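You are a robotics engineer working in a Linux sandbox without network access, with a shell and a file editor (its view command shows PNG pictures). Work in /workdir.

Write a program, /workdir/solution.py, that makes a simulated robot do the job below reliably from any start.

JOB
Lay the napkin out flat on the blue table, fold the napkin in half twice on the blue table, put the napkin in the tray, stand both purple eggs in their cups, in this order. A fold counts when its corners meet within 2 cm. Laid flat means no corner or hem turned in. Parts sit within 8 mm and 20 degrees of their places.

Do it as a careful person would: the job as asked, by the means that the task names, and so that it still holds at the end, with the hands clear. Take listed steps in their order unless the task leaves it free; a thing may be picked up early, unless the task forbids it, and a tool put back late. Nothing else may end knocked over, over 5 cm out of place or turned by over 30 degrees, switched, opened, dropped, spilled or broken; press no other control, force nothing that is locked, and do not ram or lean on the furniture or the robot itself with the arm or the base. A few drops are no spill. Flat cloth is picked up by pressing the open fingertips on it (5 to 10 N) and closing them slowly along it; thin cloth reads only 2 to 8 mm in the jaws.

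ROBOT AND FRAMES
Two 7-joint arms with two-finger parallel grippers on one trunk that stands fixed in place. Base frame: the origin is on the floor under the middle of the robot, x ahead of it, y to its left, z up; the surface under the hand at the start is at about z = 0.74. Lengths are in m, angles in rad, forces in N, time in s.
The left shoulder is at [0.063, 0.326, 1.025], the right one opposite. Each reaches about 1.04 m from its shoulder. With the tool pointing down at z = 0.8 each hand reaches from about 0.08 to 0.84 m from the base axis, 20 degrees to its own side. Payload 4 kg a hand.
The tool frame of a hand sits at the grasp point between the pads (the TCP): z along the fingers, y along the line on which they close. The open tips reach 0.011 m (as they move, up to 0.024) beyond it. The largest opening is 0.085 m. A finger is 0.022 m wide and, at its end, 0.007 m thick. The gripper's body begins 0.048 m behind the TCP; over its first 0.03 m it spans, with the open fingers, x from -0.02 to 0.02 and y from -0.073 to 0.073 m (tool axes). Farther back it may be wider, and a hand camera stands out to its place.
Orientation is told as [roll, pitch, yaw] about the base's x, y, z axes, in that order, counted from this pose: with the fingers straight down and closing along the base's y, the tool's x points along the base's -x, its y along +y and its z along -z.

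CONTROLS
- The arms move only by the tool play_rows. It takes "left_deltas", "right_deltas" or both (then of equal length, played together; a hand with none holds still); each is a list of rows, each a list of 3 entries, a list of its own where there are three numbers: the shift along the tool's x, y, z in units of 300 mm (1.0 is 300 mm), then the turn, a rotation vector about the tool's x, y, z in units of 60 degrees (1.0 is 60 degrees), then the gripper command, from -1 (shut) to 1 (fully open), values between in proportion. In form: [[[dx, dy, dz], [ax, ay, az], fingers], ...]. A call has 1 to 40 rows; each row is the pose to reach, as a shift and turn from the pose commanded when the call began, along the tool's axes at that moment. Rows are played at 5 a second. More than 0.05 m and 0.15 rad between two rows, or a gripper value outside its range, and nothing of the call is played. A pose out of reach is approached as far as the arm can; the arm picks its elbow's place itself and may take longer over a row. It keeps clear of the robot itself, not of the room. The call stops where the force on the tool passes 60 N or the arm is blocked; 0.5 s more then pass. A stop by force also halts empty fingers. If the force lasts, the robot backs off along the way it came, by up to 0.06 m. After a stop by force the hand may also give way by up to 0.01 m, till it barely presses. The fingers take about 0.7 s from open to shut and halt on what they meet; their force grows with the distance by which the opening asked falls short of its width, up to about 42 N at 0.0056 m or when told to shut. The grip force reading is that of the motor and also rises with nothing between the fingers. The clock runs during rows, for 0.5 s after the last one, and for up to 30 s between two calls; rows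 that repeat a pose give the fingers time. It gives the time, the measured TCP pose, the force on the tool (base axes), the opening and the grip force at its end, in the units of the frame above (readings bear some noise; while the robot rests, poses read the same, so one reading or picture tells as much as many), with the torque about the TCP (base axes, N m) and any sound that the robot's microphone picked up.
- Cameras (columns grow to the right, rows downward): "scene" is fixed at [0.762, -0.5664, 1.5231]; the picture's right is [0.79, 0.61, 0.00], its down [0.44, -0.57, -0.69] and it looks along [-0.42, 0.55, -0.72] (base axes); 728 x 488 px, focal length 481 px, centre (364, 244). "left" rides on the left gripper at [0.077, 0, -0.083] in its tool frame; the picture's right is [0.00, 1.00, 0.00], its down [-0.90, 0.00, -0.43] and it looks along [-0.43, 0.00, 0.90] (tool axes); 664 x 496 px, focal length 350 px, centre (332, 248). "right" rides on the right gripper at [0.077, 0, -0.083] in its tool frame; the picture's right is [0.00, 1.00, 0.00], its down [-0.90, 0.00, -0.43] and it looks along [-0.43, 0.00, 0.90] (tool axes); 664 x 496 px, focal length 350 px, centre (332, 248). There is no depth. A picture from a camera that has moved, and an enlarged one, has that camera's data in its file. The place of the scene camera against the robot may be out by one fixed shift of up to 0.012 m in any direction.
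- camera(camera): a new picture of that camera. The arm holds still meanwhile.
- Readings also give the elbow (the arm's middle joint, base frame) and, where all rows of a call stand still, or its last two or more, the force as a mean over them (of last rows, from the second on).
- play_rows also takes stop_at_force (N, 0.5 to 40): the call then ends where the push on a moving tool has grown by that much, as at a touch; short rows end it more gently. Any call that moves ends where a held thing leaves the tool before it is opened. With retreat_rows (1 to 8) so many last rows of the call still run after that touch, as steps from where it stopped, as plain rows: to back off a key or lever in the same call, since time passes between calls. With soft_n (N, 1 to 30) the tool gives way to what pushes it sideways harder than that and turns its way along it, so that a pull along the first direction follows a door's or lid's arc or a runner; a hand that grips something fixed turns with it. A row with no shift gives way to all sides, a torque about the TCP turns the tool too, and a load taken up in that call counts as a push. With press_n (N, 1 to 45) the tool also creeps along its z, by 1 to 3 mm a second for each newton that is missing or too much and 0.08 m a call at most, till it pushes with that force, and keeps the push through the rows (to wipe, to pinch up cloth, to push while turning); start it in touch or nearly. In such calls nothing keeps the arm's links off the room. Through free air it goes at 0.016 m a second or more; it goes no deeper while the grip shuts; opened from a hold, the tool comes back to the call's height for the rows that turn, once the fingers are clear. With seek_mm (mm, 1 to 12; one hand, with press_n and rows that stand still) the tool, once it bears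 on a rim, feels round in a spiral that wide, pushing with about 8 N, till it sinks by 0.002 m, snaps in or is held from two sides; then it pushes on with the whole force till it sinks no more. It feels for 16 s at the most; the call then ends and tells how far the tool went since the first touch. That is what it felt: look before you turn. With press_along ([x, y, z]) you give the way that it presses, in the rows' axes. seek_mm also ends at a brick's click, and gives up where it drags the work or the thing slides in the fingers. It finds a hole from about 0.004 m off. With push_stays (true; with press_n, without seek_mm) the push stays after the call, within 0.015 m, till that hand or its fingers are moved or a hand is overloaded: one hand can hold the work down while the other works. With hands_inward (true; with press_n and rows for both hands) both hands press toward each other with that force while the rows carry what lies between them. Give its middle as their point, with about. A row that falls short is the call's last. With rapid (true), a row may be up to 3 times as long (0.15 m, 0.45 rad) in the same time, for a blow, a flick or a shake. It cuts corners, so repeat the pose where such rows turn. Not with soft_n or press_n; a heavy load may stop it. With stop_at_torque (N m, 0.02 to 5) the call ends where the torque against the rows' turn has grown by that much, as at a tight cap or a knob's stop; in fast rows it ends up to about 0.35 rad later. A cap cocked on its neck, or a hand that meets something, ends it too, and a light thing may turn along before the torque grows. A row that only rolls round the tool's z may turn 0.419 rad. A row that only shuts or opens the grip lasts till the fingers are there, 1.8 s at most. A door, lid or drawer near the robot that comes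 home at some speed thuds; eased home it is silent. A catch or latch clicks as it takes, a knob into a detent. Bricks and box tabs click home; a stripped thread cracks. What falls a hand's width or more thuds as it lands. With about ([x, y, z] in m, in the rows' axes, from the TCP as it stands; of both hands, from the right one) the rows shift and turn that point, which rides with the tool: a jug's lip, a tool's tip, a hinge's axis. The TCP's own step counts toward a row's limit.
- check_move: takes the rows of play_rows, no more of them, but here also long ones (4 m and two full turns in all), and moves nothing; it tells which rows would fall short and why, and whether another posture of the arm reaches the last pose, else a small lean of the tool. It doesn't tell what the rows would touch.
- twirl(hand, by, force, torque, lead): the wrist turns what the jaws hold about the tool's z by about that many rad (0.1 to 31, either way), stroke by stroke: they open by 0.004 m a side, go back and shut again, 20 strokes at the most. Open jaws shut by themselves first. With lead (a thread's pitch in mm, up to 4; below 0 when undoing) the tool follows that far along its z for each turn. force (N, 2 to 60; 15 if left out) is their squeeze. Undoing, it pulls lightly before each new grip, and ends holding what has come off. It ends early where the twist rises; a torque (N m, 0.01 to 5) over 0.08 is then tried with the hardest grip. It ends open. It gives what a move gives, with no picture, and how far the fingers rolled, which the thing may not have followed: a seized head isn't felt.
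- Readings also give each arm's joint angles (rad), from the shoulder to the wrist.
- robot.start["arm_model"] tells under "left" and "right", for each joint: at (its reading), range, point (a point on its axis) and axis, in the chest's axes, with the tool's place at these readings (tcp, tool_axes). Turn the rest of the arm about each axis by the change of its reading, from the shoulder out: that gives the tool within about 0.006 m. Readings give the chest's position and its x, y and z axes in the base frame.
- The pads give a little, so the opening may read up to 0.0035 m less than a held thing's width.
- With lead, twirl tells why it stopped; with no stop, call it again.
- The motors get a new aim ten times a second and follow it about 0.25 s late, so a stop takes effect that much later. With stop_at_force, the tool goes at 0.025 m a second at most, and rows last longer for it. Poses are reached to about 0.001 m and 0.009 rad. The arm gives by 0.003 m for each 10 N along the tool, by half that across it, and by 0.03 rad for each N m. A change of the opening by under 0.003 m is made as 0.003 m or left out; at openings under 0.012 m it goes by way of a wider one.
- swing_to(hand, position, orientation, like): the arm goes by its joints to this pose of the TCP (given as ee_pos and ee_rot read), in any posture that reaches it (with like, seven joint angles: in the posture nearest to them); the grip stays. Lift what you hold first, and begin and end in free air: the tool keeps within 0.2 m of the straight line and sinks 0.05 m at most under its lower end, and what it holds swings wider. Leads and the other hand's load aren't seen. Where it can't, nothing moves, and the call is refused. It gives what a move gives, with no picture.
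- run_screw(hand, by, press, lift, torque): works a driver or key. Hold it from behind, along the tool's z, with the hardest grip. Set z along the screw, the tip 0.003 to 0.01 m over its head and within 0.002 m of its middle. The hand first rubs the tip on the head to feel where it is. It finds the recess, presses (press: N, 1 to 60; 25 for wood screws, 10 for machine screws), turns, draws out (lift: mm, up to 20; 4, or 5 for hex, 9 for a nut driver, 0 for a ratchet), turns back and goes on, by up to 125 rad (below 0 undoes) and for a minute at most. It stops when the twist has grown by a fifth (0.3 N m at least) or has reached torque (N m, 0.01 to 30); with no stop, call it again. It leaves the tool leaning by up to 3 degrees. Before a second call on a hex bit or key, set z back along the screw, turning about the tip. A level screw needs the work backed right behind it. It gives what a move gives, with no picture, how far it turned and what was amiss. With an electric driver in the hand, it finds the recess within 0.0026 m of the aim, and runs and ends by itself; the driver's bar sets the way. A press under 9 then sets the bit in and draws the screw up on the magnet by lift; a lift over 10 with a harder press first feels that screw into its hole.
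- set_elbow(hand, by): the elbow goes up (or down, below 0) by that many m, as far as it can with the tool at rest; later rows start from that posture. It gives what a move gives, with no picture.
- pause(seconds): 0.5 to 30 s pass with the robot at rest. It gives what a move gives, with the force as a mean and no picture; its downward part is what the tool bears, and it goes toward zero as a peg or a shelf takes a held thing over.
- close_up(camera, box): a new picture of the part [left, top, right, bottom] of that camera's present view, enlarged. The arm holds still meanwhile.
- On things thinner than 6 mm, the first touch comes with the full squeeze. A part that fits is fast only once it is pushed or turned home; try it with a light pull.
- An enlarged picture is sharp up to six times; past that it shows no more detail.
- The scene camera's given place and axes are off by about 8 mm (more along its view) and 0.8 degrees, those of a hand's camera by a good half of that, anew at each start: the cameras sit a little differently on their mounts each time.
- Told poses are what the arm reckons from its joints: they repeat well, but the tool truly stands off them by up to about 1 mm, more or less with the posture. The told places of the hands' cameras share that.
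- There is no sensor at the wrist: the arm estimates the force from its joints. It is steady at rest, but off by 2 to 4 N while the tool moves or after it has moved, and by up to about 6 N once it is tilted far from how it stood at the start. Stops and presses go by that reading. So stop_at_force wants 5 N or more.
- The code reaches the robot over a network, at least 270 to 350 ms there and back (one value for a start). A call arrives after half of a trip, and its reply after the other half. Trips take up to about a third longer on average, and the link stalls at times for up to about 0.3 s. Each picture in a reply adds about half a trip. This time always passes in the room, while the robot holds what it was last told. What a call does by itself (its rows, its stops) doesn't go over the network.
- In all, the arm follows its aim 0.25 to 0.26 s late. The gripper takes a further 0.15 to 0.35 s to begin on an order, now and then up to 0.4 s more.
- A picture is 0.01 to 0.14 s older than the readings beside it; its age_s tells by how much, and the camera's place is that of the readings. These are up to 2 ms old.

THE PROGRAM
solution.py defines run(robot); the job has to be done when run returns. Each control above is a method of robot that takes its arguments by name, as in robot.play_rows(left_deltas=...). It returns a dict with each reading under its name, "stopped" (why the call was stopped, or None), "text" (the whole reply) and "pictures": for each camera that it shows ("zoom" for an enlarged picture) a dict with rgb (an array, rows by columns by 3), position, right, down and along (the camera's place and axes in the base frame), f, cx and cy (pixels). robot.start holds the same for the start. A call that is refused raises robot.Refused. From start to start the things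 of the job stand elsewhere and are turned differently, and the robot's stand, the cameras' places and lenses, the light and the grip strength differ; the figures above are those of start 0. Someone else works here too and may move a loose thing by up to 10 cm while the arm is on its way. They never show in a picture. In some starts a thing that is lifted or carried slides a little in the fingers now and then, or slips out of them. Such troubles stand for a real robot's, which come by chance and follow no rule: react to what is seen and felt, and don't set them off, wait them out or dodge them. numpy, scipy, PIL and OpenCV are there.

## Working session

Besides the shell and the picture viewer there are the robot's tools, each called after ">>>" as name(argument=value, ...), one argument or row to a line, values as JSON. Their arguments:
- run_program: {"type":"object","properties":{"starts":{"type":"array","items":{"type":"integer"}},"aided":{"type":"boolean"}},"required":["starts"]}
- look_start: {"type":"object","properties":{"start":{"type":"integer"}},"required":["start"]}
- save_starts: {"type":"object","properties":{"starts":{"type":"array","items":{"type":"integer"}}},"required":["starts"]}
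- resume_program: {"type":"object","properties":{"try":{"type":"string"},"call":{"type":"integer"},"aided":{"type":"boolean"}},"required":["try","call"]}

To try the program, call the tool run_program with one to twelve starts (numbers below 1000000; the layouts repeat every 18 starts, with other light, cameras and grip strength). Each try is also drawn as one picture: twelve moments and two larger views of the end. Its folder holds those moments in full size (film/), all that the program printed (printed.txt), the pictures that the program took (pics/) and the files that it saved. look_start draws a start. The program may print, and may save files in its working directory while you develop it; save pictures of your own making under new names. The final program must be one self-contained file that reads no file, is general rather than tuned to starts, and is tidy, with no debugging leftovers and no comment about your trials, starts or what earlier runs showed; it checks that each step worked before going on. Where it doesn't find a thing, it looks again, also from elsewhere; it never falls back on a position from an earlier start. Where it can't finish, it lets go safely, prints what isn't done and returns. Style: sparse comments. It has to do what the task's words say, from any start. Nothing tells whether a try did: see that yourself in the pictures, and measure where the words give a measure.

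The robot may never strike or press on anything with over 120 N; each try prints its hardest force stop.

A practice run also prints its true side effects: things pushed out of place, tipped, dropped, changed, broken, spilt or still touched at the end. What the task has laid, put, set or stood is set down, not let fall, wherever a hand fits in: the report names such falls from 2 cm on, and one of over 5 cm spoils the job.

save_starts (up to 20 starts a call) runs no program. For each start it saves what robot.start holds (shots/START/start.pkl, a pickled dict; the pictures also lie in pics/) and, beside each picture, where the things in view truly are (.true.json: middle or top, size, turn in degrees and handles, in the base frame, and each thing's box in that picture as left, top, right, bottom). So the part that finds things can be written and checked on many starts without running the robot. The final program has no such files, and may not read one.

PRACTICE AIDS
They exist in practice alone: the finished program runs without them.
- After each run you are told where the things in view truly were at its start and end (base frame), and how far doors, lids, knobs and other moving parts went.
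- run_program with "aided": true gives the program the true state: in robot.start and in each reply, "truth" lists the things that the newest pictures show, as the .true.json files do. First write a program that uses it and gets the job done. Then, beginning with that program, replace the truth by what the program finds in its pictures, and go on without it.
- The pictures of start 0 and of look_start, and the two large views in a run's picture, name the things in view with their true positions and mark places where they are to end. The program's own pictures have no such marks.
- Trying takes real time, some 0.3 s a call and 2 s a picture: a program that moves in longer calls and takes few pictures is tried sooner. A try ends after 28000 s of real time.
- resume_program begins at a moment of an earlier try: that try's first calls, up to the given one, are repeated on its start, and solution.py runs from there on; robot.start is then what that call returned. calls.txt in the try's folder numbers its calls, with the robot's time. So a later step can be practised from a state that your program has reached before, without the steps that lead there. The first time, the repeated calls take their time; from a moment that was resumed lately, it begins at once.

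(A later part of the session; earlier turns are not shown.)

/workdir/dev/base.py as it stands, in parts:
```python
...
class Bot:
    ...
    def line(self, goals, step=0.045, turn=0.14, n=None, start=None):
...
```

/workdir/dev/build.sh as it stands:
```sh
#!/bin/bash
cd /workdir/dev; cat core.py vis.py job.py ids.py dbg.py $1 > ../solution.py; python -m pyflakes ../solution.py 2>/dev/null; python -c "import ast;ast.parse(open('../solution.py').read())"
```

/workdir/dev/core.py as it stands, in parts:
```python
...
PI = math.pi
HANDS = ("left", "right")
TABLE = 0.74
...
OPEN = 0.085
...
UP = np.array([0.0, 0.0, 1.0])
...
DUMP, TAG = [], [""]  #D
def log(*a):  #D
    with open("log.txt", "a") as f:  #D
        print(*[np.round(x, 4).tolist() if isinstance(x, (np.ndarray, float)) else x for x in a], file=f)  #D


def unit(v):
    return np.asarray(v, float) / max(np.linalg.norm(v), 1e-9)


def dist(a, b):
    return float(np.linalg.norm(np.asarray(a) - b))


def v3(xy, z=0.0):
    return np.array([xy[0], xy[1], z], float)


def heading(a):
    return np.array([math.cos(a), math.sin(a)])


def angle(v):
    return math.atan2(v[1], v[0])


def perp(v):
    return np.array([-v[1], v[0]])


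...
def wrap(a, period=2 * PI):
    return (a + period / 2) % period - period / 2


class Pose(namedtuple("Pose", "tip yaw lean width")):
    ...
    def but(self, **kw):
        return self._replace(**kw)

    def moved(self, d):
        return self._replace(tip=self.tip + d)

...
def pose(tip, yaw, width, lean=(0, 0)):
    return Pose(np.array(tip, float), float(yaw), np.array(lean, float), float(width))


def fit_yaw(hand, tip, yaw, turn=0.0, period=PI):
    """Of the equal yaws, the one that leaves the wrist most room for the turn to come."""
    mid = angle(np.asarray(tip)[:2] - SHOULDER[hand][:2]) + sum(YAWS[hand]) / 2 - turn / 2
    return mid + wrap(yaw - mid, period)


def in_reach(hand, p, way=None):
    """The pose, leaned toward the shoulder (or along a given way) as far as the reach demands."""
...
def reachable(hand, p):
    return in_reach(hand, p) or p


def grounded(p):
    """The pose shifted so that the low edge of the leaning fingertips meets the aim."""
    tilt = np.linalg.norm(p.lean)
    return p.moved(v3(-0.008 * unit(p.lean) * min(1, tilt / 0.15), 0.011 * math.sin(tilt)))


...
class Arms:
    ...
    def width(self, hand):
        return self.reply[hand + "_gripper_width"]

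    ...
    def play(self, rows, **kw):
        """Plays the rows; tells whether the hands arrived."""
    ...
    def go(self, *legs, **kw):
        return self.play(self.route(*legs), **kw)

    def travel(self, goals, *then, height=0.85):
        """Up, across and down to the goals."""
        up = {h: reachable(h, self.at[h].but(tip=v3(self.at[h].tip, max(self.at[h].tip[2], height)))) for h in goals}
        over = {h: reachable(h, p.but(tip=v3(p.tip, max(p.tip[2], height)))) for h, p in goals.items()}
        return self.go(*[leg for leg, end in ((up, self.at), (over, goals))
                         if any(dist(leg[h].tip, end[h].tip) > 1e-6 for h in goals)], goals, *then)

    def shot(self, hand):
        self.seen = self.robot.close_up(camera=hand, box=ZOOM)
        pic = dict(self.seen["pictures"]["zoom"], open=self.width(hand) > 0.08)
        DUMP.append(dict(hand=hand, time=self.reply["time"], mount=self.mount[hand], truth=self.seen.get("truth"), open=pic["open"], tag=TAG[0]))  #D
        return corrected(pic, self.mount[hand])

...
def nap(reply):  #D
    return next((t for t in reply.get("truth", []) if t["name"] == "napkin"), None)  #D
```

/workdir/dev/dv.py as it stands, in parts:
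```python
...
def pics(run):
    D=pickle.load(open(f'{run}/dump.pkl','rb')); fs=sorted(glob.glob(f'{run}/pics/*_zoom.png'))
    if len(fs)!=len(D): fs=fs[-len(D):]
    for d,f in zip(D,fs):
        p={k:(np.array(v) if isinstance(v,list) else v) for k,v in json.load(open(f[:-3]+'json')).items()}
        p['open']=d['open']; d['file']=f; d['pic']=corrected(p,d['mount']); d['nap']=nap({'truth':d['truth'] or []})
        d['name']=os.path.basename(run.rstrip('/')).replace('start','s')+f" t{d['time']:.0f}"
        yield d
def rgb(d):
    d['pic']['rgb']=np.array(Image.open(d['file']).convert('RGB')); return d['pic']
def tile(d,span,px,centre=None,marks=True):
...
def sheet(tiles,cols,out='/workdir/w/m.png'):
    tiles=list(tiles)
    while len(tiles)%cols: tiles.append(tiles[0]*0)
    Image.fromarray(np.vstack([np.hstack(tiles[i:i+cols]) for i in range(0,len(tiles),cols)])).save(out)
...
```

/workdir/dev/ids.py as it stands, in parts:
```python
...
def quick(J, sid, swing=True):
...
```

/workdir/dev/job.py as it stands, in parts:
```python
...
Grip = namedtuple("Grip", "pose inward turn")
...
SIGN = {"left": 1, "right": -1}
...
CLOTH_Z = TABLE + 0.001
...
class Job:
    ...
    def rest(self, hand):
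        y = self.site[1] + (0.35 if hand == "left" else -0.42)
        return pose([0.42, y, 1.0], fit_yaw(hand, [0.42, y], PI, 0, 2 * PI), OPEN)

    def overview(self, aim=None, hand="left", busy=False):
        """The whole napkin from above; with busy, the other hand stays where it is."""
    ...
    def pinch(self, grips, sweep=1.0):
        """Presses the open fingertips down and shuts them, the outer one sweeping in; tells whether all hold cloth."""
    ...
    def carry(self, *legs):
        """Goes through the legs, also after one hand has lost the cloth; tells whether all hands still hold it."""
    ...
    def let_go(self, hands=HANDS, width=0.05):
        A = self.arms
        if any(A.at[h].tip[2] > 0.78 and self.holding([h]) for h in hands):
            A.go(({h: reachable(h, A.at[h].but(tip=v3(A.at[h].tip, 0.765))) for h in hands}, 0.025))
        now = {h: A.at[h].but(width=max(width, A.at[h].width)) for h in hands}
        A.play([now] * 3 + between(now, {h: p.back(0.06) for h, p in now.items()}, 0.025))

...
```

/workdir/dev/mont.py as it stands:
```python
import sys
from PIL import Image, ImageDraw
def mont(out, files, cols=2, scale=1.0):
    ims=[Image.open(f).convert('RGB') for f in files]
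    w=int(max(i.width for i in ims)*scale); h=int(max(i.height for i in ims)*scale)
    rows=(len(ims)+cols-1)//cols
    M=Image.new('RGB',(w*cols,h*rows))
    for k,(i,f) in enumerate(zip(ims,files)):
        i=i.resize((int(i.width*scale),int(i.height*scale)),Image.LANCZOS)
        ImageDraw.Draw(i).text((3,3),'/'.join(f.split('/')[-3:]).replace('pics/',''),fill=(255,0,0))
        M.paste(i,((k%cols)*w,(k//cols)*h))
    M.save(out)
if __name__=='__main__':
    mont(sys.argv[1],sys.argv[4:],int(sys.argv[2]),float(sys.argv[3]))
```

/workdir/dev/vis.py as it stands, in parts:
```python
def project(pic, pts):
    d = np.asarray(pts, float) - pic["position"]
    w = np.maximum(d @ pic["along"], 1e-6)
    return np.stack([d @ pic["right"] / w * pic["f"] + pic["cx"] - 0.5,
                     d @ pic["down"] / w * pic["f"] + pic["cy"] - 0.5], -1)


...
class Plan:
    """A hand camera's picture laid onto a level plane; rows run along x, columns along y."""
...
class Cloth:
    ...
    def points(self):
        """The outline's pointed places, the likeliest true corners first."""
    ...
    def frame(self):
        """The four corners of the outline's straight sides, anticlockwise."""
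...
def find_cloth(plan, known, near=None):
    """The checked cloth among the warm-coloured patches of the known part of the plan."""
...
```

View /workdir/w/m.png

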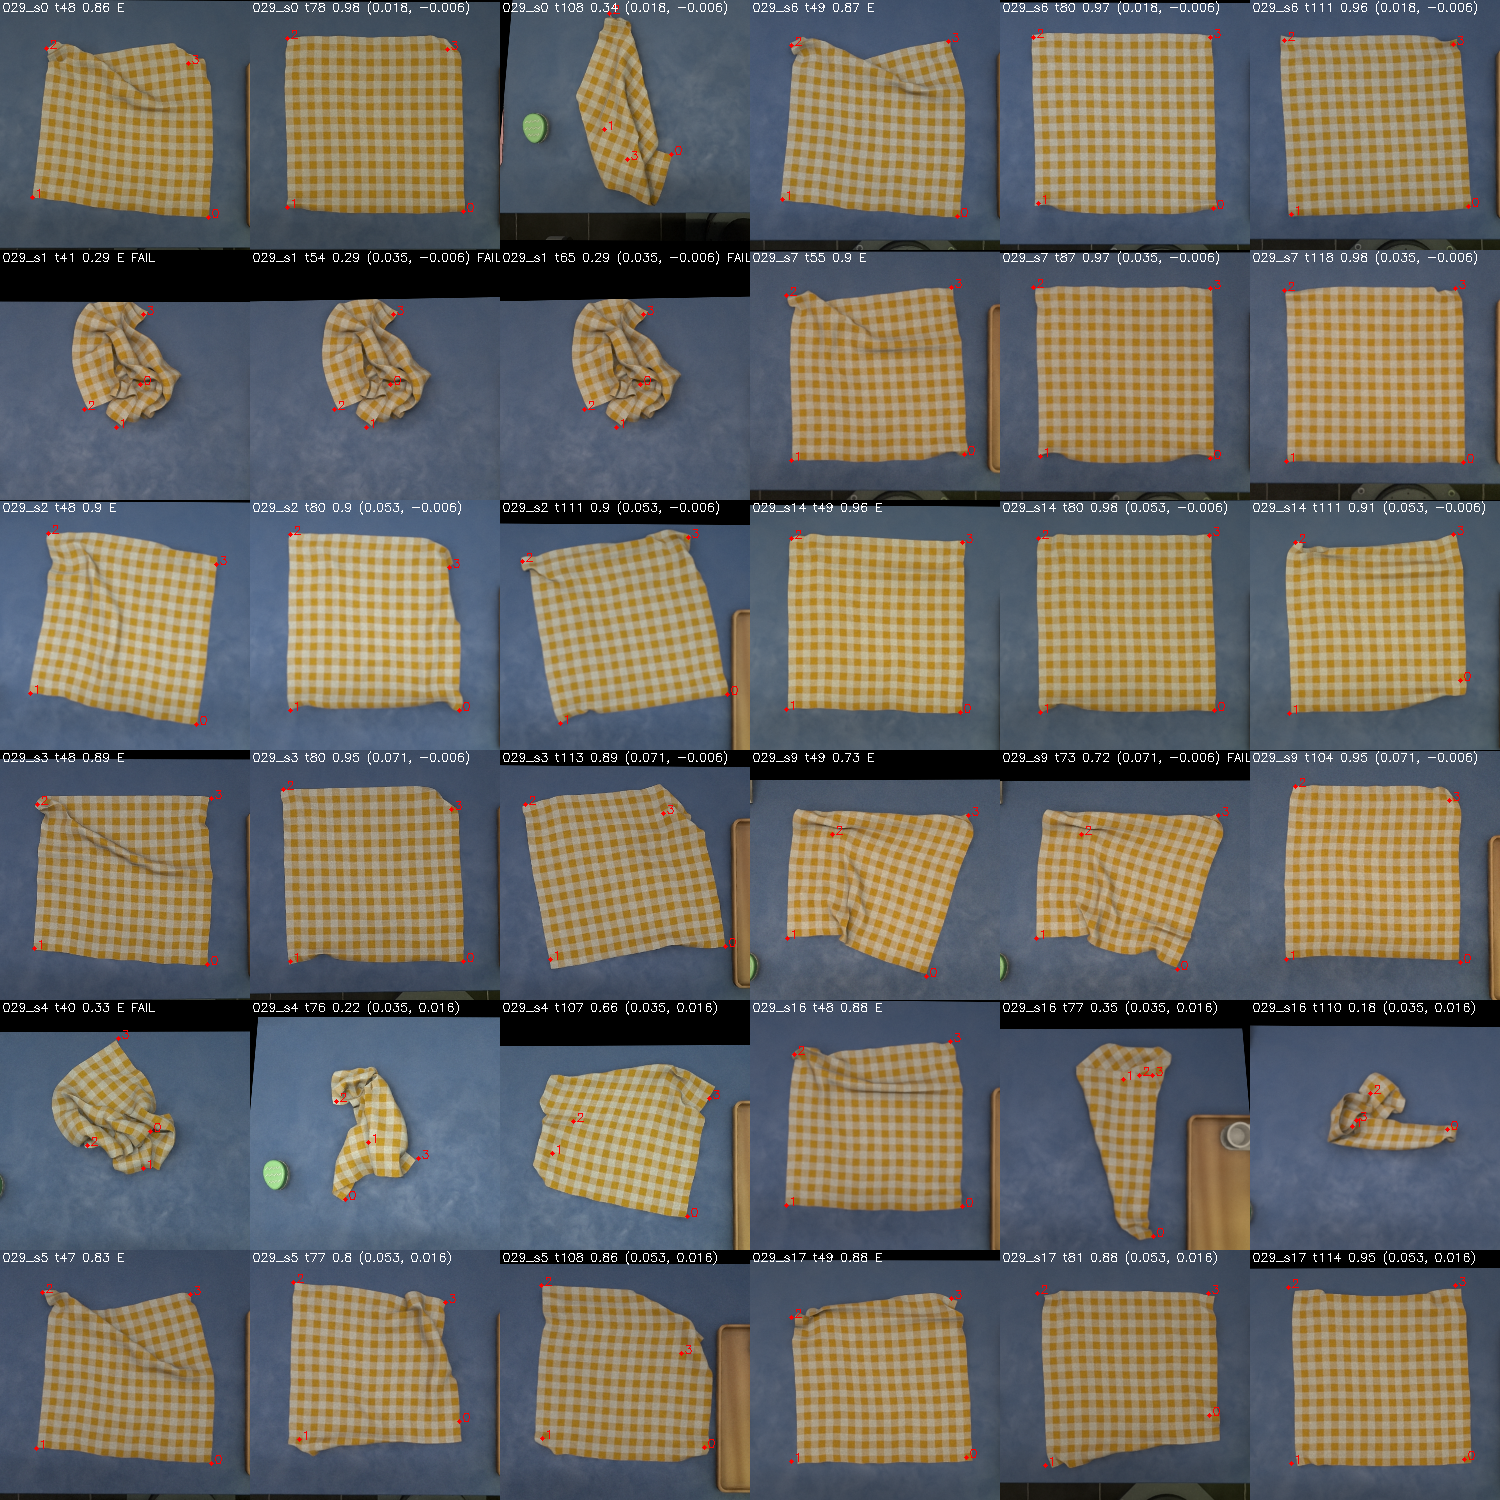

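```bash
cd /workdir/runs; for r in 022_start6 023_start6 024_start3 025_start6 026_start3 027_start6 028_start3; do echo == $r; grep -vE "^ +!|overview|square|pinch" $r/log.txt | cut -c1-150; done; cat ../dev/e14.py; sed -n 1,60p ../dev/e13.py
```

```text
== 022_start6
start 153.1 open 0.51 top 0.751 z [1, 1, 1, 3] d01,12,23,30,02,13 [353, 9, 353, 9, 362, 344] [-5, 8] [-8, 4]
[[0.3435, 0.1327], [0.6395, -0.063], [0.7395, 0.085], [0.4362, 0.2853]] [0.5597, 0.8287] [0.8287, -0.5597]
hang [[100, -59, 220], [70, -62, 1], [45, 81, 2], [62, 78, 336]] spread 363 [0.002, 0.0032]
half [[-127, -18, 26], [60, -64, 1], [39, 82, 2], [-186, 78, 142]] spread 317 [0.002, 0.0032]
near [[-120, 13, 1], [56, -73, 1], [39, 82, 2], [-112, 78, 70]] spread 236 [0.002, 0.0032]
down [[-119, 2, 1], [55, -74, 1], [33, 84, 2], [-80, 37, 7]] spread 190 [0.002, 0.0032]
smooth [[-107, -14, 2], [84, -64, 1], [47, 96, 2], [-56, 23, 11]] spread 197 [0.0853, 0.0853]
free [[-104, -15, 2], [85, -64, 1], [47, 96, 2], [-55, 22, 11]] spread 195 [0.0853, 0.0853]
FOLD2 191.6 open 0.38 top 0.778 z [2, 1, 2, 11] d01,12,23,30,02,13 [195, 164, 126, 62, 187, 165] [-38, 160] [49, 37]
== 023_start6
start 153.1 open 0.51 top 0.751 z [1, 1, 1, 3] d01,12,23,30,02,13 [353, 9, 353, 9, 362, 344] [-5, 8] [-8, 4]
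[[0.3435, 0.1327], [0.6396, -0.0631], [0.7395, 0.085], [0.4362, 0.2853]] [0.5595, 0.8288] [0.8288, -0.5595]
hang [[77, 81, 361], [64, 71, 35], [54, 79, 36], [73, 79, 389]] spread 354 [0.0024, 0.0032]
half [[-186, 83, 146], [40, 67, 3], [23, 87, 3], [-186, 80, 175]] spread 284 [0.0024, 0.0032]
near [[-111, 84, 65], [40, 67, 3], [23, 87, 3], [-112, 80, 93]] spread 177 [0.0024, 0.0032]
down [[-8, 72, 2], [44, 67, 3], [28, 85, 3], [-9, 69, 31]] spread 60 [0.0024, 0.0032]
smooth [[-7, 71, 3], [42, 76, 3], [26, 88, 6], [18, 68, 29]] spread 49 [0.0853, 0.0853]
free [[-5, 79, 2], [43, 77, 3], [26, 88, 5], [13, 83, 17]] spread 48 [0.0853, 0.0853]
FOLD2 191.5 open 0.27 top 0.76 z [2, 3, 5, 17] d01,12,23,30,02,13 [48, 20, 18, 24, 32, 34] [-17, 11] [18, 4]
== 024_start3
start 269.6 open 0.51 top 0.752 z [1, 1, 4, 9] d01,12,23,30,02,13 [352, 7, 354, 10, 359, 347] [-6, 3] [-4, 4]
[[0.3862, 0.2268], [0.6923, 0.0399], [0.7872, 0.1914], [0.4814, 0.3794]] [0.5308, 0.8475] [0.8475, -0.5308]
hang [[79, 76, 360], [66, 77, 37], [64, 81, 35], [78, 81, 367]] spread 332 [0.0024, 0.0032]
half [[-186, 76, 146], [37, 56, 2], [23, 74, 1], [-186, 82, 153]] spread 271 [0.0024, 0.0032]
near [[-111, 76, 64], [37, 56, 2], [23, 74, 1], [-111, 82, 71]] spread 165 [0.0024, 0.0032]
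down [[-9, 52, 2], [43, 63, 8], [24, 78, 1], [-9, 58, 8]] spread 53 [0.0024, 0.0032]
smooth [[0, 42, 13], [44, 65, 5], [25, 79, 1], [8, 60, 6]] spread 50 [0.0851, 0.0847]
free [[0, 42, 13], [44, 65, 5], [25, 79, 1], [8, 60, 6]] spread 50 [0.0851, 0.0847]
FOLD2 308.9 open 0.27 top 0.765 z [13, 5, 1, 6] d01,12,23,30,02,13 [50, 24, 26, 21, 46, 36] [-19, 14] [8, 18]
== 025_start6
start 153.1 open 0.51 top 0.751 z [1, 1, 1, 3] d01,12,23,30,02,13 [353, 9, 353, 9, 362, 344] [-5, 8] [-8, 4]
hang [[2, 10, 18], [3, 16, 19], [-19, 26, 26], [8, 18, 40]] spread 31 [0.0032, 0.0028]
laid [[162, 10, 2], [161, 14, 1], [131, 26, 2], [145, 19, 5]] spread 35 [0.0032, 0.0028]
drag 40 [[162, 14, 2], [161, 19, 1], [130, 30, 2], [144, 22, 5]] spread 36 [0.0032, 0.0028]
drag 90 [[162, 13, 2], [161, 18, 1], [131, 30, 2], [144, 21, 5]] spread 35 [0.0032, 0.0028]
free [[166, 10, 2], [165, 15, 1], [135, 27, 3], [149, 18, 4]] spread 35 [0.0252, 0.0248]
FOLD2 190.6 open 0.25 top 0.769 z [2, 1, 3, 4] d01,12,23,30,02,13 [5, 32, 17, 19, 35, 17] [-30, 12] [-17, 8]
== 026_start3
start 269.6 open 0.51 top 0.752 z [1, 1, 4, 9] d01,12,23,30,02,13 [352, 7, 354, 10, 359, 347] [-6, 3] [-4, 4]
hang [[10, 8, 22], [-8, 13, 23], [-11, 16, 23], [16, 19, 39]] spread 32 [0.0032, 0.0028]
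laid [[159, 13, 2], [155, 13, 2], [135, 22, 1], [145, 20, 8]] spread 26 [0.0032, 0.0028]
drag 40 [[159, 15, 2], [155, 16, 2], [134, 24, 1], [145, 22, 8]] spread 27 [0.0032, 0.0028]
drag 90 [[158, 15, 2], [154, 16, 2], [134, 24, 1], [144, 22, 8]] spread 26 [0.0032, 0.0028]
free [[158, 12, 2], [154, 13, 1], [134, 21, 1], [145, 18, 9]] spread 26 [0.0252, 0.0248]
FOLD2 307.0 open 0.25 top 0.768 z [2, 1, 1, 9] d01,12,23,30,02,13 [4, 22, 14, 16, 26, 13] [-20, 8] [-13, 6]
== 027_start6
start [[-364, -1, 1], [-11, -7, 1], [-2, -3, 1], [-355, -2, 3]] spread 362 [0.0848, 0.0853]
carried [[-32, -7, 9], [-6, -5, 1], [3, -2, 2], [-31, -11, 38]] spread 51 [0.0024, 0.0036]
opened [[-22, -8, 17], [-5, -5, 1], [4, -2, 2], [5, -13, 3]] spread 31 [0.0848, 0.0853]
swept [[3, -15, 13], [-4, -2, 1], [3, 3, 2], [7, -6, 3]] spread 21 [0.0848, 0.0853]
waited [[3, -15, 13], [-4, -2, 1], [3, 3, 2], [7, -6, 3]] spread 21 [0.0848, 0.0853]
pressed [[8, -15, 11], [-3, -1, 0], [5, 3, 1], [9, -6, 2]] spread 21 [0.0491, 0.0489]
ironed [[8, -16, 12], [-4, -2, 1], [6, 2, 2], [9, -7, 3]] spread 21 [0.0484, 0.0484]
waited [[8, -16, 12], [-4, -2, 1], [6, 2, 2], [9, -7, 3]] spread 21 [0.0484, 0.0484]
FOLD2 257.8 open 0.26 top 0.757 z [12, 1, 2, 3] d01,12,23,30,02,13 [21, 10, 10, 13, 21, 13] [-5, 9] [4, 8]
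== 028_start3
start [[-358, -4, 1], [-6, -3, 1], [1, -3, 4], [-353, -3, 9]] spread 359 [0.0851, 0.0851]
carried [[-35, -11, 6], [-4, -6, 1], [1, -7, 4], [-34, -16, 21]] spread 40 [0.0024, 0.0035]
opened [[-29, -1, 16], [-4, -4, 1], [0, -3, 6], [-5, -18, 16]] spread 30 [0.0851, 0.0851]
swept [[-19, -5, 9], [-5, -2, 1], [-1, -2, 5], [2, -13, 7]] spread 22 [0.0851, 0.0851]
waited [[-19, -5, 9], [-5, -2, 1], [-1, -2, 5], [2, -13, 7]] spread 22 [0.0851, 0.0851]
pressed [[-20, -4, 8], [-9, -2, 0], [-4, -2, 1], [1, -11, 2]] spread 23 [0.0486, 0.0493]
ironed [[-18, -6, 7], [-8, -2, 1], [-4, -3, 4], [0, -14, 7]] spread 20 [0.0483, 0.0486]
waited [[-18, -6, 7], [-8, -2, 1], [-4, -3, 4], [0, -14, 7]] spread 20 [0.0483, 0.0486]
FOLD2 373.4 open 0.26 top 0.756 z [7, 1, 4, 7] d01,12,23,30,02,13 [12, 5, 12, 20, 15, 15] [-4, 2] [-20, 3]


def main(robot):
    J = Job(robot); A = J.arms
    t = A.reply["time"]
    quick(J, 6 if t < 200 else 3 if t < 269 else 7, False)
    cloth = J.overview()
    gaps("start", A)
    f = cloth.frame()
    i = min(range(4), key=lambda i: (f[i][1] + f[i - 1][1] - f[i][0] - f[i - 1][0]) + 10 * (dist(f[i], f[i - 1]) > 0.25))
    mids = {"left": (f[i] + f[i - 3]) / 2, "right": (f[i - 1] + f[i - 2]) / 2}
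    n = unit(mids["left"] - mids["right"]); u = -perp(n)
    lean = {"left": 0.05, "right": 0.33}
    def G(h, p, n, z, w):
        return grounded(reachable(h, pose(v3(p, z), fit_yaw(h, p, angle(n) + PI, 0, 2 * PI), w, SIGN[h] * n * lean[h])))
    P = {"left": mids["left"] - n * 0.022, "right": mids["right"] + n * 0.016}
    grips = {h: Grip(G(h, P[h], n, CLOTH_Z, 0.055), -u, 0) for h in HANDS}
    J.pinch(grips, 0)
    span = dist(P["left"], P["right"]) - 0.002
    def truth(tag, cam="left"):
        TAG[0] = tag
        A.shot(cam); T = nap(A.seen); c = np.array(T["own_corners"])
        log(tag, np.round((c - v3(A.at["left"].tip, TABLE)) * 1000).astype(int).tolist(), "spread", round(1000 * max(dist(p, q) for p in c for q in c)), [A.width(h) for h in HANDS])
        return c
    end = np.array([J.site[0] - 0.17, J.site[1] - 0.04])
    U, N = heading(0), heading(PI / 2)
    def at(x, z, o=None, N=N):
        o = end if o is None else o
        return {h: G(h, o - perp(N) * x + SIGN[h] * N * span / 2, N, TABLE + z, 0) for h in HANDS}
    mid = (P["left"] + P["right"]) / 2
    J.carry((at(0, 0.2, mid, n), 0.025), (at(0.27, 0.2), 0.02), (at(0.27, 0.19), 1, 6))
    truth("hang")
    J.carry((at(0.11, 0.02), 0.018), (at(0.09, 0.01), 0.018))
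    truth("laid")
    J.carry((at(0.05, 0.008), 0.01))
    truth("drag 40")
    J.carry((at(0, 0.008), 0.01))
    truth("drag 90")
    J.let_go(width=0.025)
    truth("free")
    J.overview()
    gaps("FOLD2", A)


def main(robot):
    J = Job(robot); A = J.arms
    t = A.reply["time"]
    quick(J, 6 if t < 200 else 3 if t < 269.5 else 7, False)
    cloth = J.overview()
    gaps("start", A)
    f = cloth.frame()
    i = min(range(4), key=lambda i: (f[i][1] + f[i - 1][1] - f[i][0] - f[i - 1][0]) + 10 * (dist(f[i], f[i - 1]) > 0.25))
    ends = {"left": f[i], "right": f[i - 1]}
    n = unit(ends["left"] - ends["right"]); u = -perp(n)
    log(f, n, u)
    lean = {"left": 0.05, "right": 0.33}
    bite = (-0.005, 0.038)
    def G(h, p, n, z, w):
        q = grounded(reachable(h, pose(v3(p, z), fit_yaw(h, p, angle(n) + PI, 0, 2 * PI), w, SIGN[h] * n * lean[h])))
        return q.but(lean=q.lean - perp(n) * 0.05 * (w > 0))
    P = {h: ends[h] - SIGN[h] * n * 0.017 for h in HANDS}
    grips = {h: Grip(G(h, P[h] - u * np.mean(bite), n, CLOTH_Z, bite[1] - bite[0]), -u, 0) for h in HANDS}
    J.pinch(grips)
    span = dist(P["left"], P["right"]) - 0.002
    def truth(tag, cam="left"):
        TAG[0] = tag
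        A.shot(cam); T = nap(A.seen); c = np.array(T["own_corners"])
        log(tag, np.round((c - v3(end, TABLE)) * 1000).astype(int).tolist(), "spread", round(1000 * max(dist(p, q) for p in c for q in c)), [A.width(h) for h in HANDS])
        return c
    end = np.array([J.site[0] + 0.06, J.site[1] - 0.04])
    U, N = heading(0), heading(PI / 2)
    def at(x, z, o=None, N=N):
        o = end if o is None else o
        return {h: G(h, o - perp(N) * x + SIGN[h] * N * span / 2, N, TABLE + z, 0) for h in HANDS}
    mid = (P["left"] + P["right"]) / 2
    L = SIDE - bite[1]
    J.carry((at(-0.06, 0.06, mid, n), 0.02), (at(-0.17, 0.25, mid, n), 0.03), (at(0.07, L + 0.07), 0.03), (at(0.07, L + 0.05), 1, 6))
    truth("hang")
    J.carry((at(0.06, L + 0.025), 0.02), (at(-0.03, L - 0.01), 0.02), (at(-0.185, L - 0.165), 0.02))
    truth("half")
    J.carry((at(-0.11, 0.07), 0.02))
    c = truth("near")
    b = c[np.argsort(c[:, 2] + np.linalg.norm(c[:, :2] - end - N * 0.088, axis=1))[:2], :2].mean(0)
    o = b - N * (span / 2 + 0.018)
    J.carry((at(-0.055, 0.025, o), 0.015), (at(-bite[1], 0.006, o), 0.012))
    truth("down")
    J.smooth_out({h: U for h in HANDS})
    truth("smooth")
    J.let_go()
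    truth("free")
    J.overview()
    gaps("FOLD2", A)
```

```bash
cd /workdir/runs; ls 025_start6/pics | tail -12; ls 025_start6/film; python ../dev/mont.py ../w/m.png 4 0.56 $(ls 025_start6/pics/*zoom.png | tail -6) $(ls 026_start3/pics/*zoom.png | tail -6)
```

```text
082_zoom.json
082_zoom.png
085_zoom.json
085_zoom.png
087_zoom.json
087_zoom.png
089_zoom.json
089_zoom.png
091_zoom.json
091_zoom.png
094_zoom.json
094_zoom.png
00_150s.png
01_150s.png
02_158s.png
03_158s.png
04_168s.png
05_168s.png
06_178s.png
07_178s.png
08_191s.png
09_191s.png
10_191s.png
11_191s.png
```

View /workdir/w/m.png

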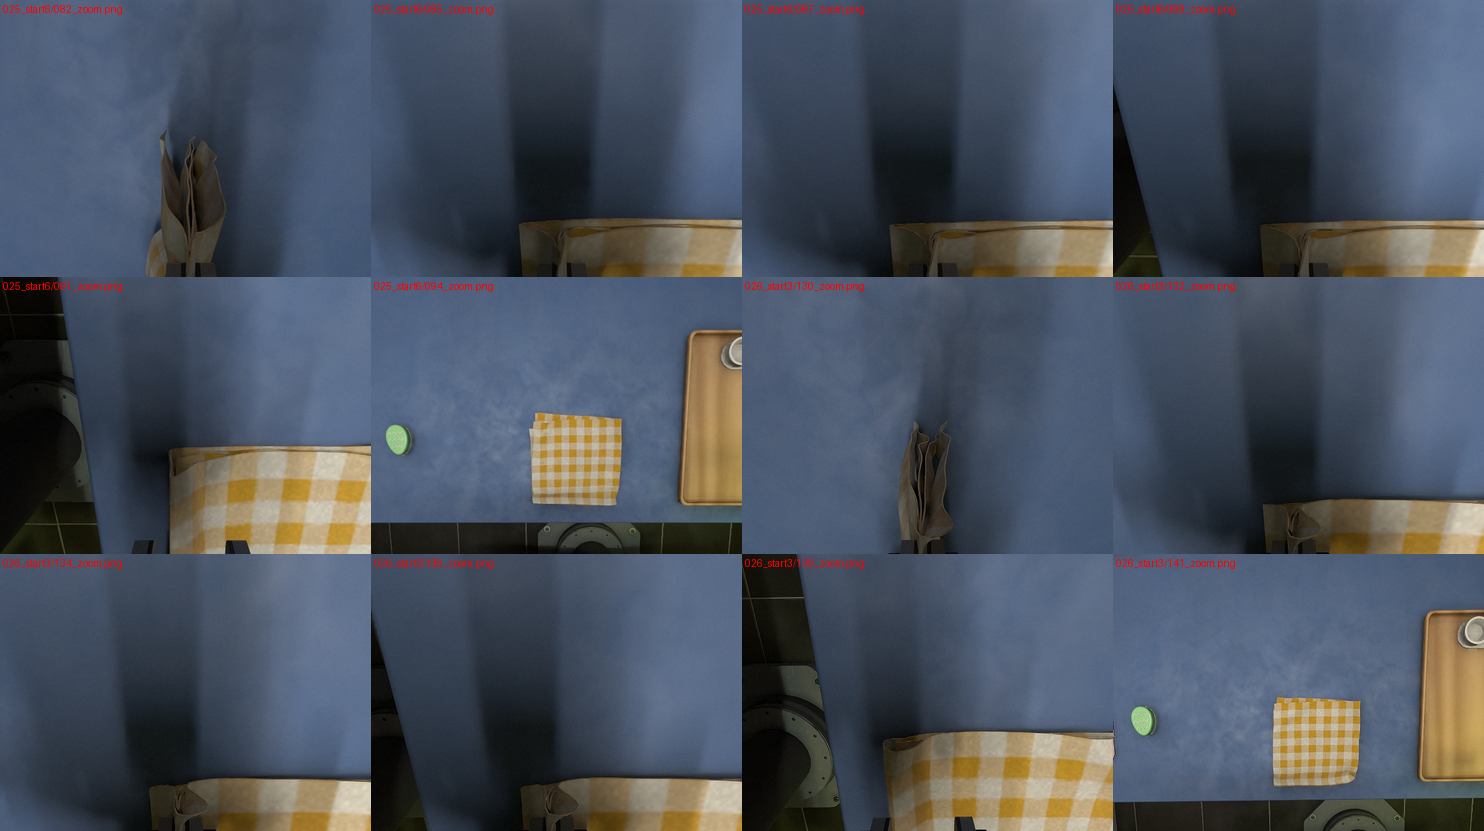

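```bash
cd /workdir/dev; cat > e17.py <<'EOF'


MODE = "M"
def main(robot):
    J = Job(robot); A = J.arms
    t = A.reply["time"]
    quick(J, 6 if t < 200 else 3 if t < 269.5 else 7, False)
    cloth = J.overview()
    f = cloth.frame()
    i = min(range(4), key=lambda i: (f[i][1] + f[i - 1][1] - f[i][0] - f[i - 1][0]) + 10 * (dist(f[i], f[i - 1]) > 0.25))
    ends = {"left": f[i], "right": f[i - 1]}
    goal = {"left": f[i - 3], "right": f[i - 2]}
    n = unit(ends["left"] - ends["right"]); u = perp(n)
    ref = [goal["left"], u, n]
    def truth(tag, cam="left"):
        TAG[0] = tag
        A.shot(cam); T = nap(A.seen); c = np.array(T["own_corners"])
        q = np.stack([(c[:, :2] - ref[0]) @ ref[1], (c[:, :2] - ref[0]) @ ref[2], c[:, 2] - TABLE], 1)
        log(tag, np.round(q * 1000).astype(int).tolist(), "spread", round(1000 * max(dist(p, q) for p in c for q in c)), [A.width(h) for h in HANDS])
        return c
    def sweep(h, p, u, w=OPEN, lean=(0, 0)):
        S = {h: grounded(reachable(h, pose(v3(p, TABLE + 0.004), A.at[h].yaw + wrap(angle(u) + PI / 2 - A.at[h].yaw, PI), 0, lean)))}
        A.go(({h: A.at[h].but(tip=v3(A.at[h].tip, max(0.775, A.at[h].tip[2])))}, 0.02), ({h: S[h].moved(0.03 * UP)}, 0.02, 5), (S, 0.015))
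        now = dict(A.at)
        A.play([{h: now[h]}] * 4 + [{h: now[h].but(width=w * f).moved(v3(u) * w / 2 * f)} for f in list(np.linspace(0.15, 1, 12)) + [1, 1]], press_n=6)
    truth("start")
    if MODE == "M":
        mids = {h: (ends[h] + goal[h]) / 2 for h in HANDS}
        lean = {"left": 0.05, "right": 0.33}
        def G(h, p, n, z, w):
            return grounded(reachable(h, pose(v3(p, z), fit_yaw(h, p, angle(n) + PI, 0, 2 * PI), w, SIGN[h] * n * lean[h])))
        P = {"left": mids["left"] - n * 0.022, "right": mids["right"] + n * 0.016}
        J.pinch({h: Grip(G(h, P[h], n, CLOTH_Z, 0.055), u, 0) for h in HANDS}, 0)
        span = dist(P["left"], P["right"]) - 0.002
        end = np.array([J.site[0] - 0.17, J.site[1] - 0.04])
        U, N = heading(0), heading(PI / 2)
        def at(x, z, o=None, N=N):
            o = end if o is None else o
            return {h: G(h, o - perp(N) * x + SIGN[h] * N * span / 2, N, TABLE + z, 0) for h in HANDS}
        mid = (P["left"] + P["right"]) / 2
        J.carry((at(0, 0.2, mid, n), 0.025), (at(0.27, 0.2), 0.02), (at(0.27, 0.19), 1, 6))
        ref[:] = [end + U * 0.09 + N * span / 2, U, N]
        truth("hang")
        J.carry((at(0.11, 0.02), 0.018), (at(0.09, 0.01), 0.018))
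        truth("laid")
        J.let_go(width=0.025)
        A.travel({"right": J.rest("right")})
        truth("free")
        sweep("left", ref[0] + U * 0.012, U); truth("sweep1")
        sweep("left", ref[0] + U * 0.08, U); truth("sweep2")
    else:
        h, inset, bite = "right", float(MODE), (-0.005, 0.038)
        def G(p, z, w, tilt=0):
            q = pose(v3(p - n * inset, TABLE + z), fit_yaw(h, p, angle(n) + PI, 0, 2 * PI), w)
            q = grounded(in_reach(h, q, n))
            return q.but(lean=q.lean - u * tilt)
        A.travel({"left": J.rest("left")})
        J.pinch({h: Grip(G(ends["left"] + u * np.mean(bite), 0.001, bite[1] - bite[0], 0.05), u, 0)})
        def at(t, z, tilt=0):
            return {h: G(ends["left"] + u * 0.038 + (goal["left"] - ends["left"] - u * 0.068) * t, z, 0, tilt)}
        J.carry(*[(at(t, z, -0.5 * max(t - 0.5, 0)), 0.025) for t, z in ((0.08, 0.04), (0.25, 0.09), (0.5, 0.11), (0.75, 0.085), (0.9, 0.045))], (at(1, 0.012, -0.25), 0.015))
        truth("carried", h)
        A.play([{h: A.at[h].but(width=OPEN)}] * 3)
        truth("opened", h)
        sweep(h, goal["left"] - u * 0.06 - n * inset, u); truth("sweep1", h)
        sweep(h, goal["left"] - u * 0.06 - n * 0.02, u); truth("sweep2", h)
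    J.let_go(["left" if MODE == "M" else "right"])
    J.overview()
    truth("FOLD2")
EOF
./build.sh e17.py
```

```text
(no output)
```

>>> resume_program(
  try="021_start6",
  call=53,
  aided=true,
)

```text
start 6: the program ran to its end; ended at 210 s after 22 calls; force stops 0; side effects: none; picture: runs/030_start6/film.png
truly, at the start (base frame, m): napkin middle [0.6, 0.177, 0.758], its own corners [[0.583, 0.143, 0.74], [0.505, 0.174, 0.763], [0.535, 0.305, 0.741], [0.743, 0.147, 0.741]], 31% lying open; blue table top [0.647, 0.248, 0.74], turned 90.0 degrees; breakfast tray top [0.502, -0.23, 0.745], turned -90.0 degrees; purple egg middle [0.56, -0.408, 0.775], turned 86.0 degrees; purple egg middle [0.426, -0.396, 0.761], turned 177.0 degrees; tray middle [0.502, -0.23, 0.75], turned -90.0 degrees; double egg cup middle [0.625, -0.23, 0.76], turned 90.0 degrees; drying stand middle [0.594, -0.41, 0.747], turned 176.0 degrees; green iced cake middle [0.467, 0.45, 0.752], turned -175.0 degrees
truly, at the end (base frame, m): napkin middle [0.511, 0.099, 0.744], its own corners [[0.613, 0.173, 0.742], [0.606, 0.172, 0.741], [0.571, 0.187, 0.742], [0.596, 0.185, 0.745]], 26% lying open; blue table top [0.647, 0.248, 0.74], turned 90.0 degrees; breakfast tray top [0.502, -0.23, 0.745], turned -90.0 degrees; purple egg middle [0.56, -0.408, 0.775], turned 86.0 degrees; purple egg middle [0.426, -0.396, 0.761], turned 177.0 degrees; tray middle [0.502, -0.23, 0.75], turned -90.0 degrees; double egg cup middle [0.625, -0.23, 0.76], turned 90.0 degrees; drying stand middle [0.594, -0.41, 0.747], turned 176.0 degrees
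truly, parts that move: pink cake box right back ear turns from 90 (shut) to 0 (open) degrees: 0 at the start, 0 to 0 on the way, 0 at the end; pink cake box right side turns from 90 (shut) to 0 (open) degrees: 0 at the start, 0 to 0 on the way, 0 at the end; pink cake box right lid wing turns from 90 (shut) to 0 (open) degrees: 0 at the start, 0 to 0 on the way, 0 at the end; pink cake box right front ear turns from 90 (shut) to 0 (open) degrees: -0 at the start, -0 to -0 on the way, -0 at the end
```

>>> resume_program(
  try="021_start3",
  call=93,
  aided=true,
)

```text
start 3: the program ran to its end; ended at 326 s after 22 calls; force stops 0; side effects: none; picture: runs/031_start3/film.png
truly, at the start (base frame, m): napkin middle [0.646, 0.212, 0.756], its own corners [[0.609, 0.199, 0.741], [0.552, 0.261, 0.751], [0.631, 0.321, 0.741], [0.769, 0.108, 0.742]], 32% lying open; blue table top [0.697, 0.348, 0.74], turned 90.0 degrees; breakfast tray top [0.552, -0.13, 0.745], turned -90.0 degrees; purple egg middle [0.442, -0.31, 0.761], turned -150.0 degrees; purple egg middle [0.77, -0.296, 0.761], turned 133.0 degrees; tray middle [0.552, -0.13, 0.75], turned -90.0 degrees; green iced cake middle [0.517, 0.55, 0.752], turned -175.0 degrees; drying stand middle [0.587, -0.315, 0.747], turned -180.0 degrees; double egg cup middle [0.675, -0.13, 0.76], turned 90.0 degrees; pink cake box right side middle [0.55, 0.642, 0.741], turned to 0.0 degrees (shut 90.0, open 0.0); pink cake box right front ear middle [0.46, 0.642, 0.741], turned to -0.0 degrees (shut 90.0, open 0.0); pink cake box right back ear middle [0.638, 0.642, 0.741], turned to 0.0 degrees (shut 90.0, open 0.0); pink cake box right lid wing middle [0.724, 0.652, 0.741], turned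 to 0.0 degrees (shut 90.0, open 0.0)
truly, at the end (base frame, m): napkin middle [0.572, 0.213, 0.743], its own corners [[0.673, 0.288, 0.741], [0.667, 0.282, 0.741], [0.649, 0.288, 0.741], [0.667, 0.289, 0.751]], 26% lying open; blue table top [0.697, 0.348, 0.74], turned 90.0 degrees; breakfast tray top [0.552, -0.13, 0.745], turned -90.0 degrees; purple egg middle [0.442, -0.31, 0.761], turned -150.0 degrees; purple egg middle [0.77, -0.296, 0.761], turned 133.0 degrees; tray middle [0.552, -0.13, 0.75], turned -90.0 degrees; drying stand middle [0.587, -0.315, 0.747], turned -180.0 degrees; double egg cup middle [0.675, -0.13, 0.76], turned 90.0 degrees
truly, parts that move: pink cake box right side turns from 90 (shut) to 0 (open) degrees: 0 at the start, 0 to 0 on the way, 0 at the end; pink cake box right front ear turns from 90 (shut) to 0 (open) degrees: -0 at the start, -0 to -0 on the way, -0 at the end; pink cake box right back ear turns from 90 (shut) to 0 (open) degrees: 0 at the start, 0 to 0 on the way, 0 at the end; pink cake box right lid wing turns from 90 (shut) to 0 (open) degrees: 0 at the start, 0 to 0 on the way, 0 at the end
```

```bash
cd /workdir/dev; sed -i 's/^MODE = .*/MODE = "0.06"/' e17.py; ./build.sh e17.py
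```

```text
(no output)
```

>>> resume_program(
  try="021_start6",
  call=53,
  aided=true,
)

```text
start 6: the program ran to its end; ended at 199 s after 20 calls; force stops 0; side effects: none; picture: runs/032_start6/film.png
truly, at the start (base frame, m): napkin middle [0.6, 0.177, 0.758], its own corners [[0.583, 0.143, 0.74], [0.505, 0.174, 0.763], [0.535, 0.305, 0.741], [0.743, 0.147, 0.741]], 31% lying open; blue table top [0.647, 0.248, 0.74], turned 90.0 degrees; breakfast tray top [0.502, -0.23, 0.745], turned -90.0 degrees; purple egg middle [0.56, -0.408, 0.775], turned 86.0 degrees; purple egg middle [0.426, -0.396, 0.761], turned 177.0 degrees; tray middle [0.502, -0.23, 0.75], turned -90.0 degrees; double egg cup middle [0.625, -0.23, 0.76], turned 90.0 degrees; drying stand middle [0.594, -0.41, 0.747], turned 176.0 degrees; green iced cake middle [0.467, 0.45, 0.752], turned -175.0 degrees
truly, at the end (base frame, m): napkin middle [0.476, 0.174, 0.744], its own corners [[0.675, 0.194, 0.741], [0.413, 0.292, 0.741], [0.406, 0.299, 0.741], [0.383, 0.281, 0.746]], 38% lying open; blue table top [0.647, 0.248, 0.74], turned 90.0 degrees; breakfast tray top [0.502, -0.23, 0.745], turned -90.0 degrees; purple egg middle [0.56, -0.408, 0.775], turned 86.0 degrees; purple egg middle [0.426, -0.396, 0.761], turned 177.0 degrees; tray middle [0.502, -0.23, 0.75], turned -90.0 degrees; double egg cup middle [0.625, -0.23, 0.76], turned 90.0 degrees; drying stand middle [0.594, -0.41, 0.747], turned 176.0 degrees
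truly, parts that move: pink cake box right front ear turns from 90 (shut) to 0 (open) degrees: -0 at the start, -0 to -0 on the way, -0 at the end; pink cake box right side turns from 90 (shut) to 0 (open) degrees: 0 at the start, 0 to 0 on the way, 0 at the end; pink cake box front wall turns from 90 (shut) to 0 (open) degrees: -0 at the start, -0 to -0 on the way, -0 at the end; pink cake box wall top turns from 90 (shut) to 0 (open) degrees: -0 at the start, -0 to -0 on the way, -0 at the end; pink cake box inner wall turns from 90 (shut) to 0 (open) degrees: 0 at the start, 0 to 0 on the way, 0 at the end; pink cake box right back ear turns from 90 (shut) to 0 (open) degrees: 0 at the start, 0 to 0 on the way, 0 at the end; pink cake box back wall turns from 90 (shut) to 0 (open) degrees: -0 at the start, -0 to -0 on the way, -0 at the end; pink cake box right lid wing turns from 90 (shut) to 0 (open) degrees: 0 at the start, 0 to 0 on the way, 0 at the end
```

>>> resume_program(
  try="021_start3",
  call=93,
  aided=true,
)

```text
start 3: the program ran to its end; ended at 319 s after 22 calls; force stops 0; side effects: none; picture: runs/033_start3/film.png
truly, at the start (base frame, m): napkin middle [0.646, 0.212, 0.756], its own corners [[0.609, 0.199, 0.741], [0.552, 0.261, 0.751], [0.631, 0.321, 0.741], [0.769, 0.108, 0.742]], 32% lying open; blue table top [0.697, 0.348, 0.74], turned 90.0 degrees; breakfast tray top [0.552, -0.13, 0.745], turned -90.0 degrees; purple egg middle [0.442, -0.31, 0.761], turned -150.0 degrees; purple egg middle [0.77, -0.296, 0.761], turned 133.0 degrees; tray middle [0.552, -0.13, 0.75], turned -90.0 degrees; green iced cake middle [0.517, 0.55, 0.752], turned -175.0 degrees; drying stand middle [0.587, -0.315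, 0.747], turned -180.0 degrees; double egg cup middle [0.675, -0.13, 0.76], turned 90.0 degrees; pink cake box right side middle [0.55, 0.642, 0.741], turned to 0.0 degrees (shut 90.0, open 0.0); pink cake box right front ear middle [0.46, 0.642, 0.741], turned to -0.0 degrees (shut 90.0, open 0.0); pink cake box right back ear middle [0.638, 0.642, 0.741], turned to 0.0 degrees (shut 90.0, open 0.0); pink cake box right lid wing middle [0.724, 0.652, 0.741], turned to 0.0 degrees (shut 90.0, open 0.0)
truly, at the end (base frame, m): napkin middle [0.455, 0.302, 0.744], its own corners [[0.38, 0.389, 0.756], [0.408, 0.407, 0.741], [0.401, 0.408, 0.745], [0.398, 0.404, 0.745]], 25% lying open; blue table top [0.697, 0.348, 0.74], turned 90.0 degrees; breakfast tray top [0.552, -0.13, 0.745], turned -90.0 degrees; purple egg middle [0.442, -0.31, 0.761], turned -150.0 degrees; purple egg middle [0.77, -0.296, 0.761], turned 133.0 degrees; tray middle [0.552, -0.13, 0.75], turned -90.0 degrees; drying stand middle [0.587, -0.315, 0.747], turned -180.0 degrees; double egg cup middle [0.675, -0.13, 0.76], turned 90.0 degrees
truly, parts that move: pink cake box right side turns from 90 (shut) to 0 (open) degrees: 0 at the start, 0 to 0 on the way, 0 at the end; pink cake box right front ear turns from 90 (shut) to 0 (open) degrees: -0 at the start, -0 to -0 on the way, -0 at the end; pink cake box right back ear turns from 90 (shut) to 0 (open) degrees: 0 at the start, 0 to 0 on the way, 0 at the end; pink cake box right lid wing turns from 90 (shut) to 0 (open) degrees: 0 at the start, 0 to 0 on the way, 0 at the end; pink cake box inner wall turns from 90 (shut) to 0 (open) degrees: 0 at the start, 0 to 0 on the way, 0 at the end; pink cake box wall top turns from 90 (shut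) to 0 (open) degrees: -0 at the start, -0 to -0 on the way, -0 at the end; pink cake box front wall turns from 90 (shut) to 0 (open) degrees: -0 at the start, -0 to -0 on the way, -0 at the end; pink cake box back wall turns from 90 (shut) to 0 (open) degrees: -0 at the start, -0 to -0 on the way, -0 at the end
```

```bash
cd /workdir/runs; for r in 03[0-3]_*; do echo == $r; grep -vE "^ +!|overview|square|pinch" $r/log.txt | cut -c1-150; done; python ../dev/dv.py 7 0.3 210 "tag not in ('', 'start')" 03[0-3]_*
```

```text
== 030_start6
start [[-364, -2, 1], [-11, -8, 1], [-2, -4, 1], [-355, -3, 3]] spread 362 [0.0848, 0.0853]
hang [[181, -3, 5], [180, -4, 8], [171, 8, 21], [186, 11, 30]] spread 29 [0.0028, 0.0028]
laid [[171, 2, 2], [163, 0, 1], [130, 15, 2], [154, 13, 4]] spread 43 [0.0043, 0.0032]
free [[167, 6, 2], [159, 4, 1], [124, 19, 2], [148, 16, 4]] spread 45 [0.0252, 0.0853]
sweep1 [[165, 8, 2], [157, 6, 1], [121, 20, 2], [145, 17, 4]] spread 46 [0.0853, 0.0853]
sweep2 [[170, 4, 0], [162, 3, 0], [127, 18, 2], [152, 16, 5]] spread 45 [0.0855, 0.0853]
FOLD2 [[169, 4, 2], [162, 3, 1], [127, 18, 2], [152, 16, 5]] spread 44 [0.0848, 0.0853]
== 031_start3
start [[-358, -4, 1], [-6, -3, 1], [1, -3, 4], [-353, -3, 9]] spread 359 [0.0851, 0.0851]
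hang [[195, 17, 21], [173, 14, 23], [170, 16, 23], [200, 22, 40]] spread 35 [0.0032, 0.0032]
laid [[158, 27, 1], [153, 20, 1], [135, 24, 1], [141, 30, 9]] spread 23 [0.0032, 0.0032]
free [[159, 27, 1], [154, 20, 1], [136, 24, 1], [142, 30, 9]] spread 23 [0.0252, 0.0851]
sweep1 [[167, 21, 1], [162, 15, 1], [143, 21, 1], [156, 24, 10]] spread 24 [0.0861, 0.0851]
sweep2 [[179, 18, 1], [174, 12, 0], [155, 18, 0], [175, 20, 4]] spread 24 [0.0858, 0.0851]
FOLD2 [[179, 18, 1], [173, 12, 1], [155, 18, 1], [173, 19, 11]] spread 24 [0.0851, 0.0851]
== 032_start6
start [[-364, -1, 1], [-11, -7, 1], [-2, -3, 1], [-355, -2, 3]] spread 362 [0.0848, 0.0853]
carried [[-271, 53, 1], [-9, -7, 1], [-1, -3, 2], [-51, -28, 13]] spread 277 [0.0848, 0.0088]
opened [[-271, 54, 1], [-9, -7, 1], [-1, -4, 1], [-65, -31, 7]] spread 276 [0.0848, 0.0853]
sweep1 [[-258, 54, 1], [13, -6, 1], [22, -3, 1], [31, -37, 14]] spread 303 [0.0848, 0.0853]
sweep2 [[-249, 58, 1], [22, -6, 1], [32, -5, 1], [43, -32, 1]] spread 305 [0.0848, 0.0853]
FOLD2 [[-249, 58, 1], [23, -7, 1], [33, -5, 1], [42, -33, 6]] spread 305 [0.0848, 0.0853]
== 033_start3
start [[-358, -4, 1], [-6, -3, 1], [1, -3, 4], [-353, -3, 9]] spread 359 [0.0851, 0.0851]
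carried [[-54, -29, 4], [0, -3, 1], [6, -4, 5], [-46, -14, 14]] spread 65 [0.0851, 0.0032]
opened [[-8, -29, 26], [36, -7, 1], [42, -8, 6], [13, -14, 31]] spread 58 [0.0851, 0.0851]
sweep1 [[76, -34, 19], [59, -7, 1], [65, -8, 4], [66, -14, 4]] spread 37 [0.0851, 0.0858]
sweep2 [[91, -46, 16], [77, -16, 1], [83, -18, 5], [84, -23, 5]] spread 37 [0.0851, 0.0851]
FOLD2 [[91, -46, 16], [77, -16, 1], [83, -18, 5], [84, -23, 5]] spread 37 [0.0851, 0.0851]
```

```bash
cd /workdir/dev; cat > t7.py <<'EOF'
from dv import *
runs = sorted(glob.glob('/workdir/runs/0[12][017]_start*'))
seen=set(); tiles=[]
for r in runs[::-1]:
    s=r.split('start')[1]
    if s in seen or not os.path.exists(r+'/dump.pkl'): continue
    try: ds=[d for d in pics(r) if d['nap'] and d['nap']['lies_open']<0.4 and d['pic']['position'][2]>1.15 and d['hand']=='left' and d['time']<80]
    except Exception as e: continue
    ds=[d for d in ds if 0<project(d['pic'],d['nap']['centre'])[0]<664 and d['time']>69 or '010' in r]
    if not ds: continue
    d=ds[0]; pic=rgb(d); c=np.array(d['nap']['centre'][:2])
    pl=Plan(pic,c-0.25,c+0.25,0.741); cl=find_cloth(pl,pl.seen,c)
    if not cl: continue
    seen.add(s)
    im=tile(d,0.36,300)
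    def P(p): 
        q=(p-c+0.18)/0.36*300; return int(299-q[1]),int(299-q[0])
    ks=[k for k in cl.points() if k.match>0.6]
    for k in ks: cv2.circle(im,P(k.p),7,(0,255,0),1)
    k=min(ks,key=lambda k:dist(k.p,d['nap']['own_corners'][3][:2])) if ks else None
    if k:
        i=np.argmin(np.linalg.norm(cl.line-k.p,axis=1)); n=len(cl.line)
        for s_ in (200,250,300,350): cv2.circle(im,P(cl.line[(i+s_)%n]),3,(255,0,255),-1)
    tiles.append(im)
sheet(tiles,5)
EOF
python t7.py
```

```text
(no output)
```

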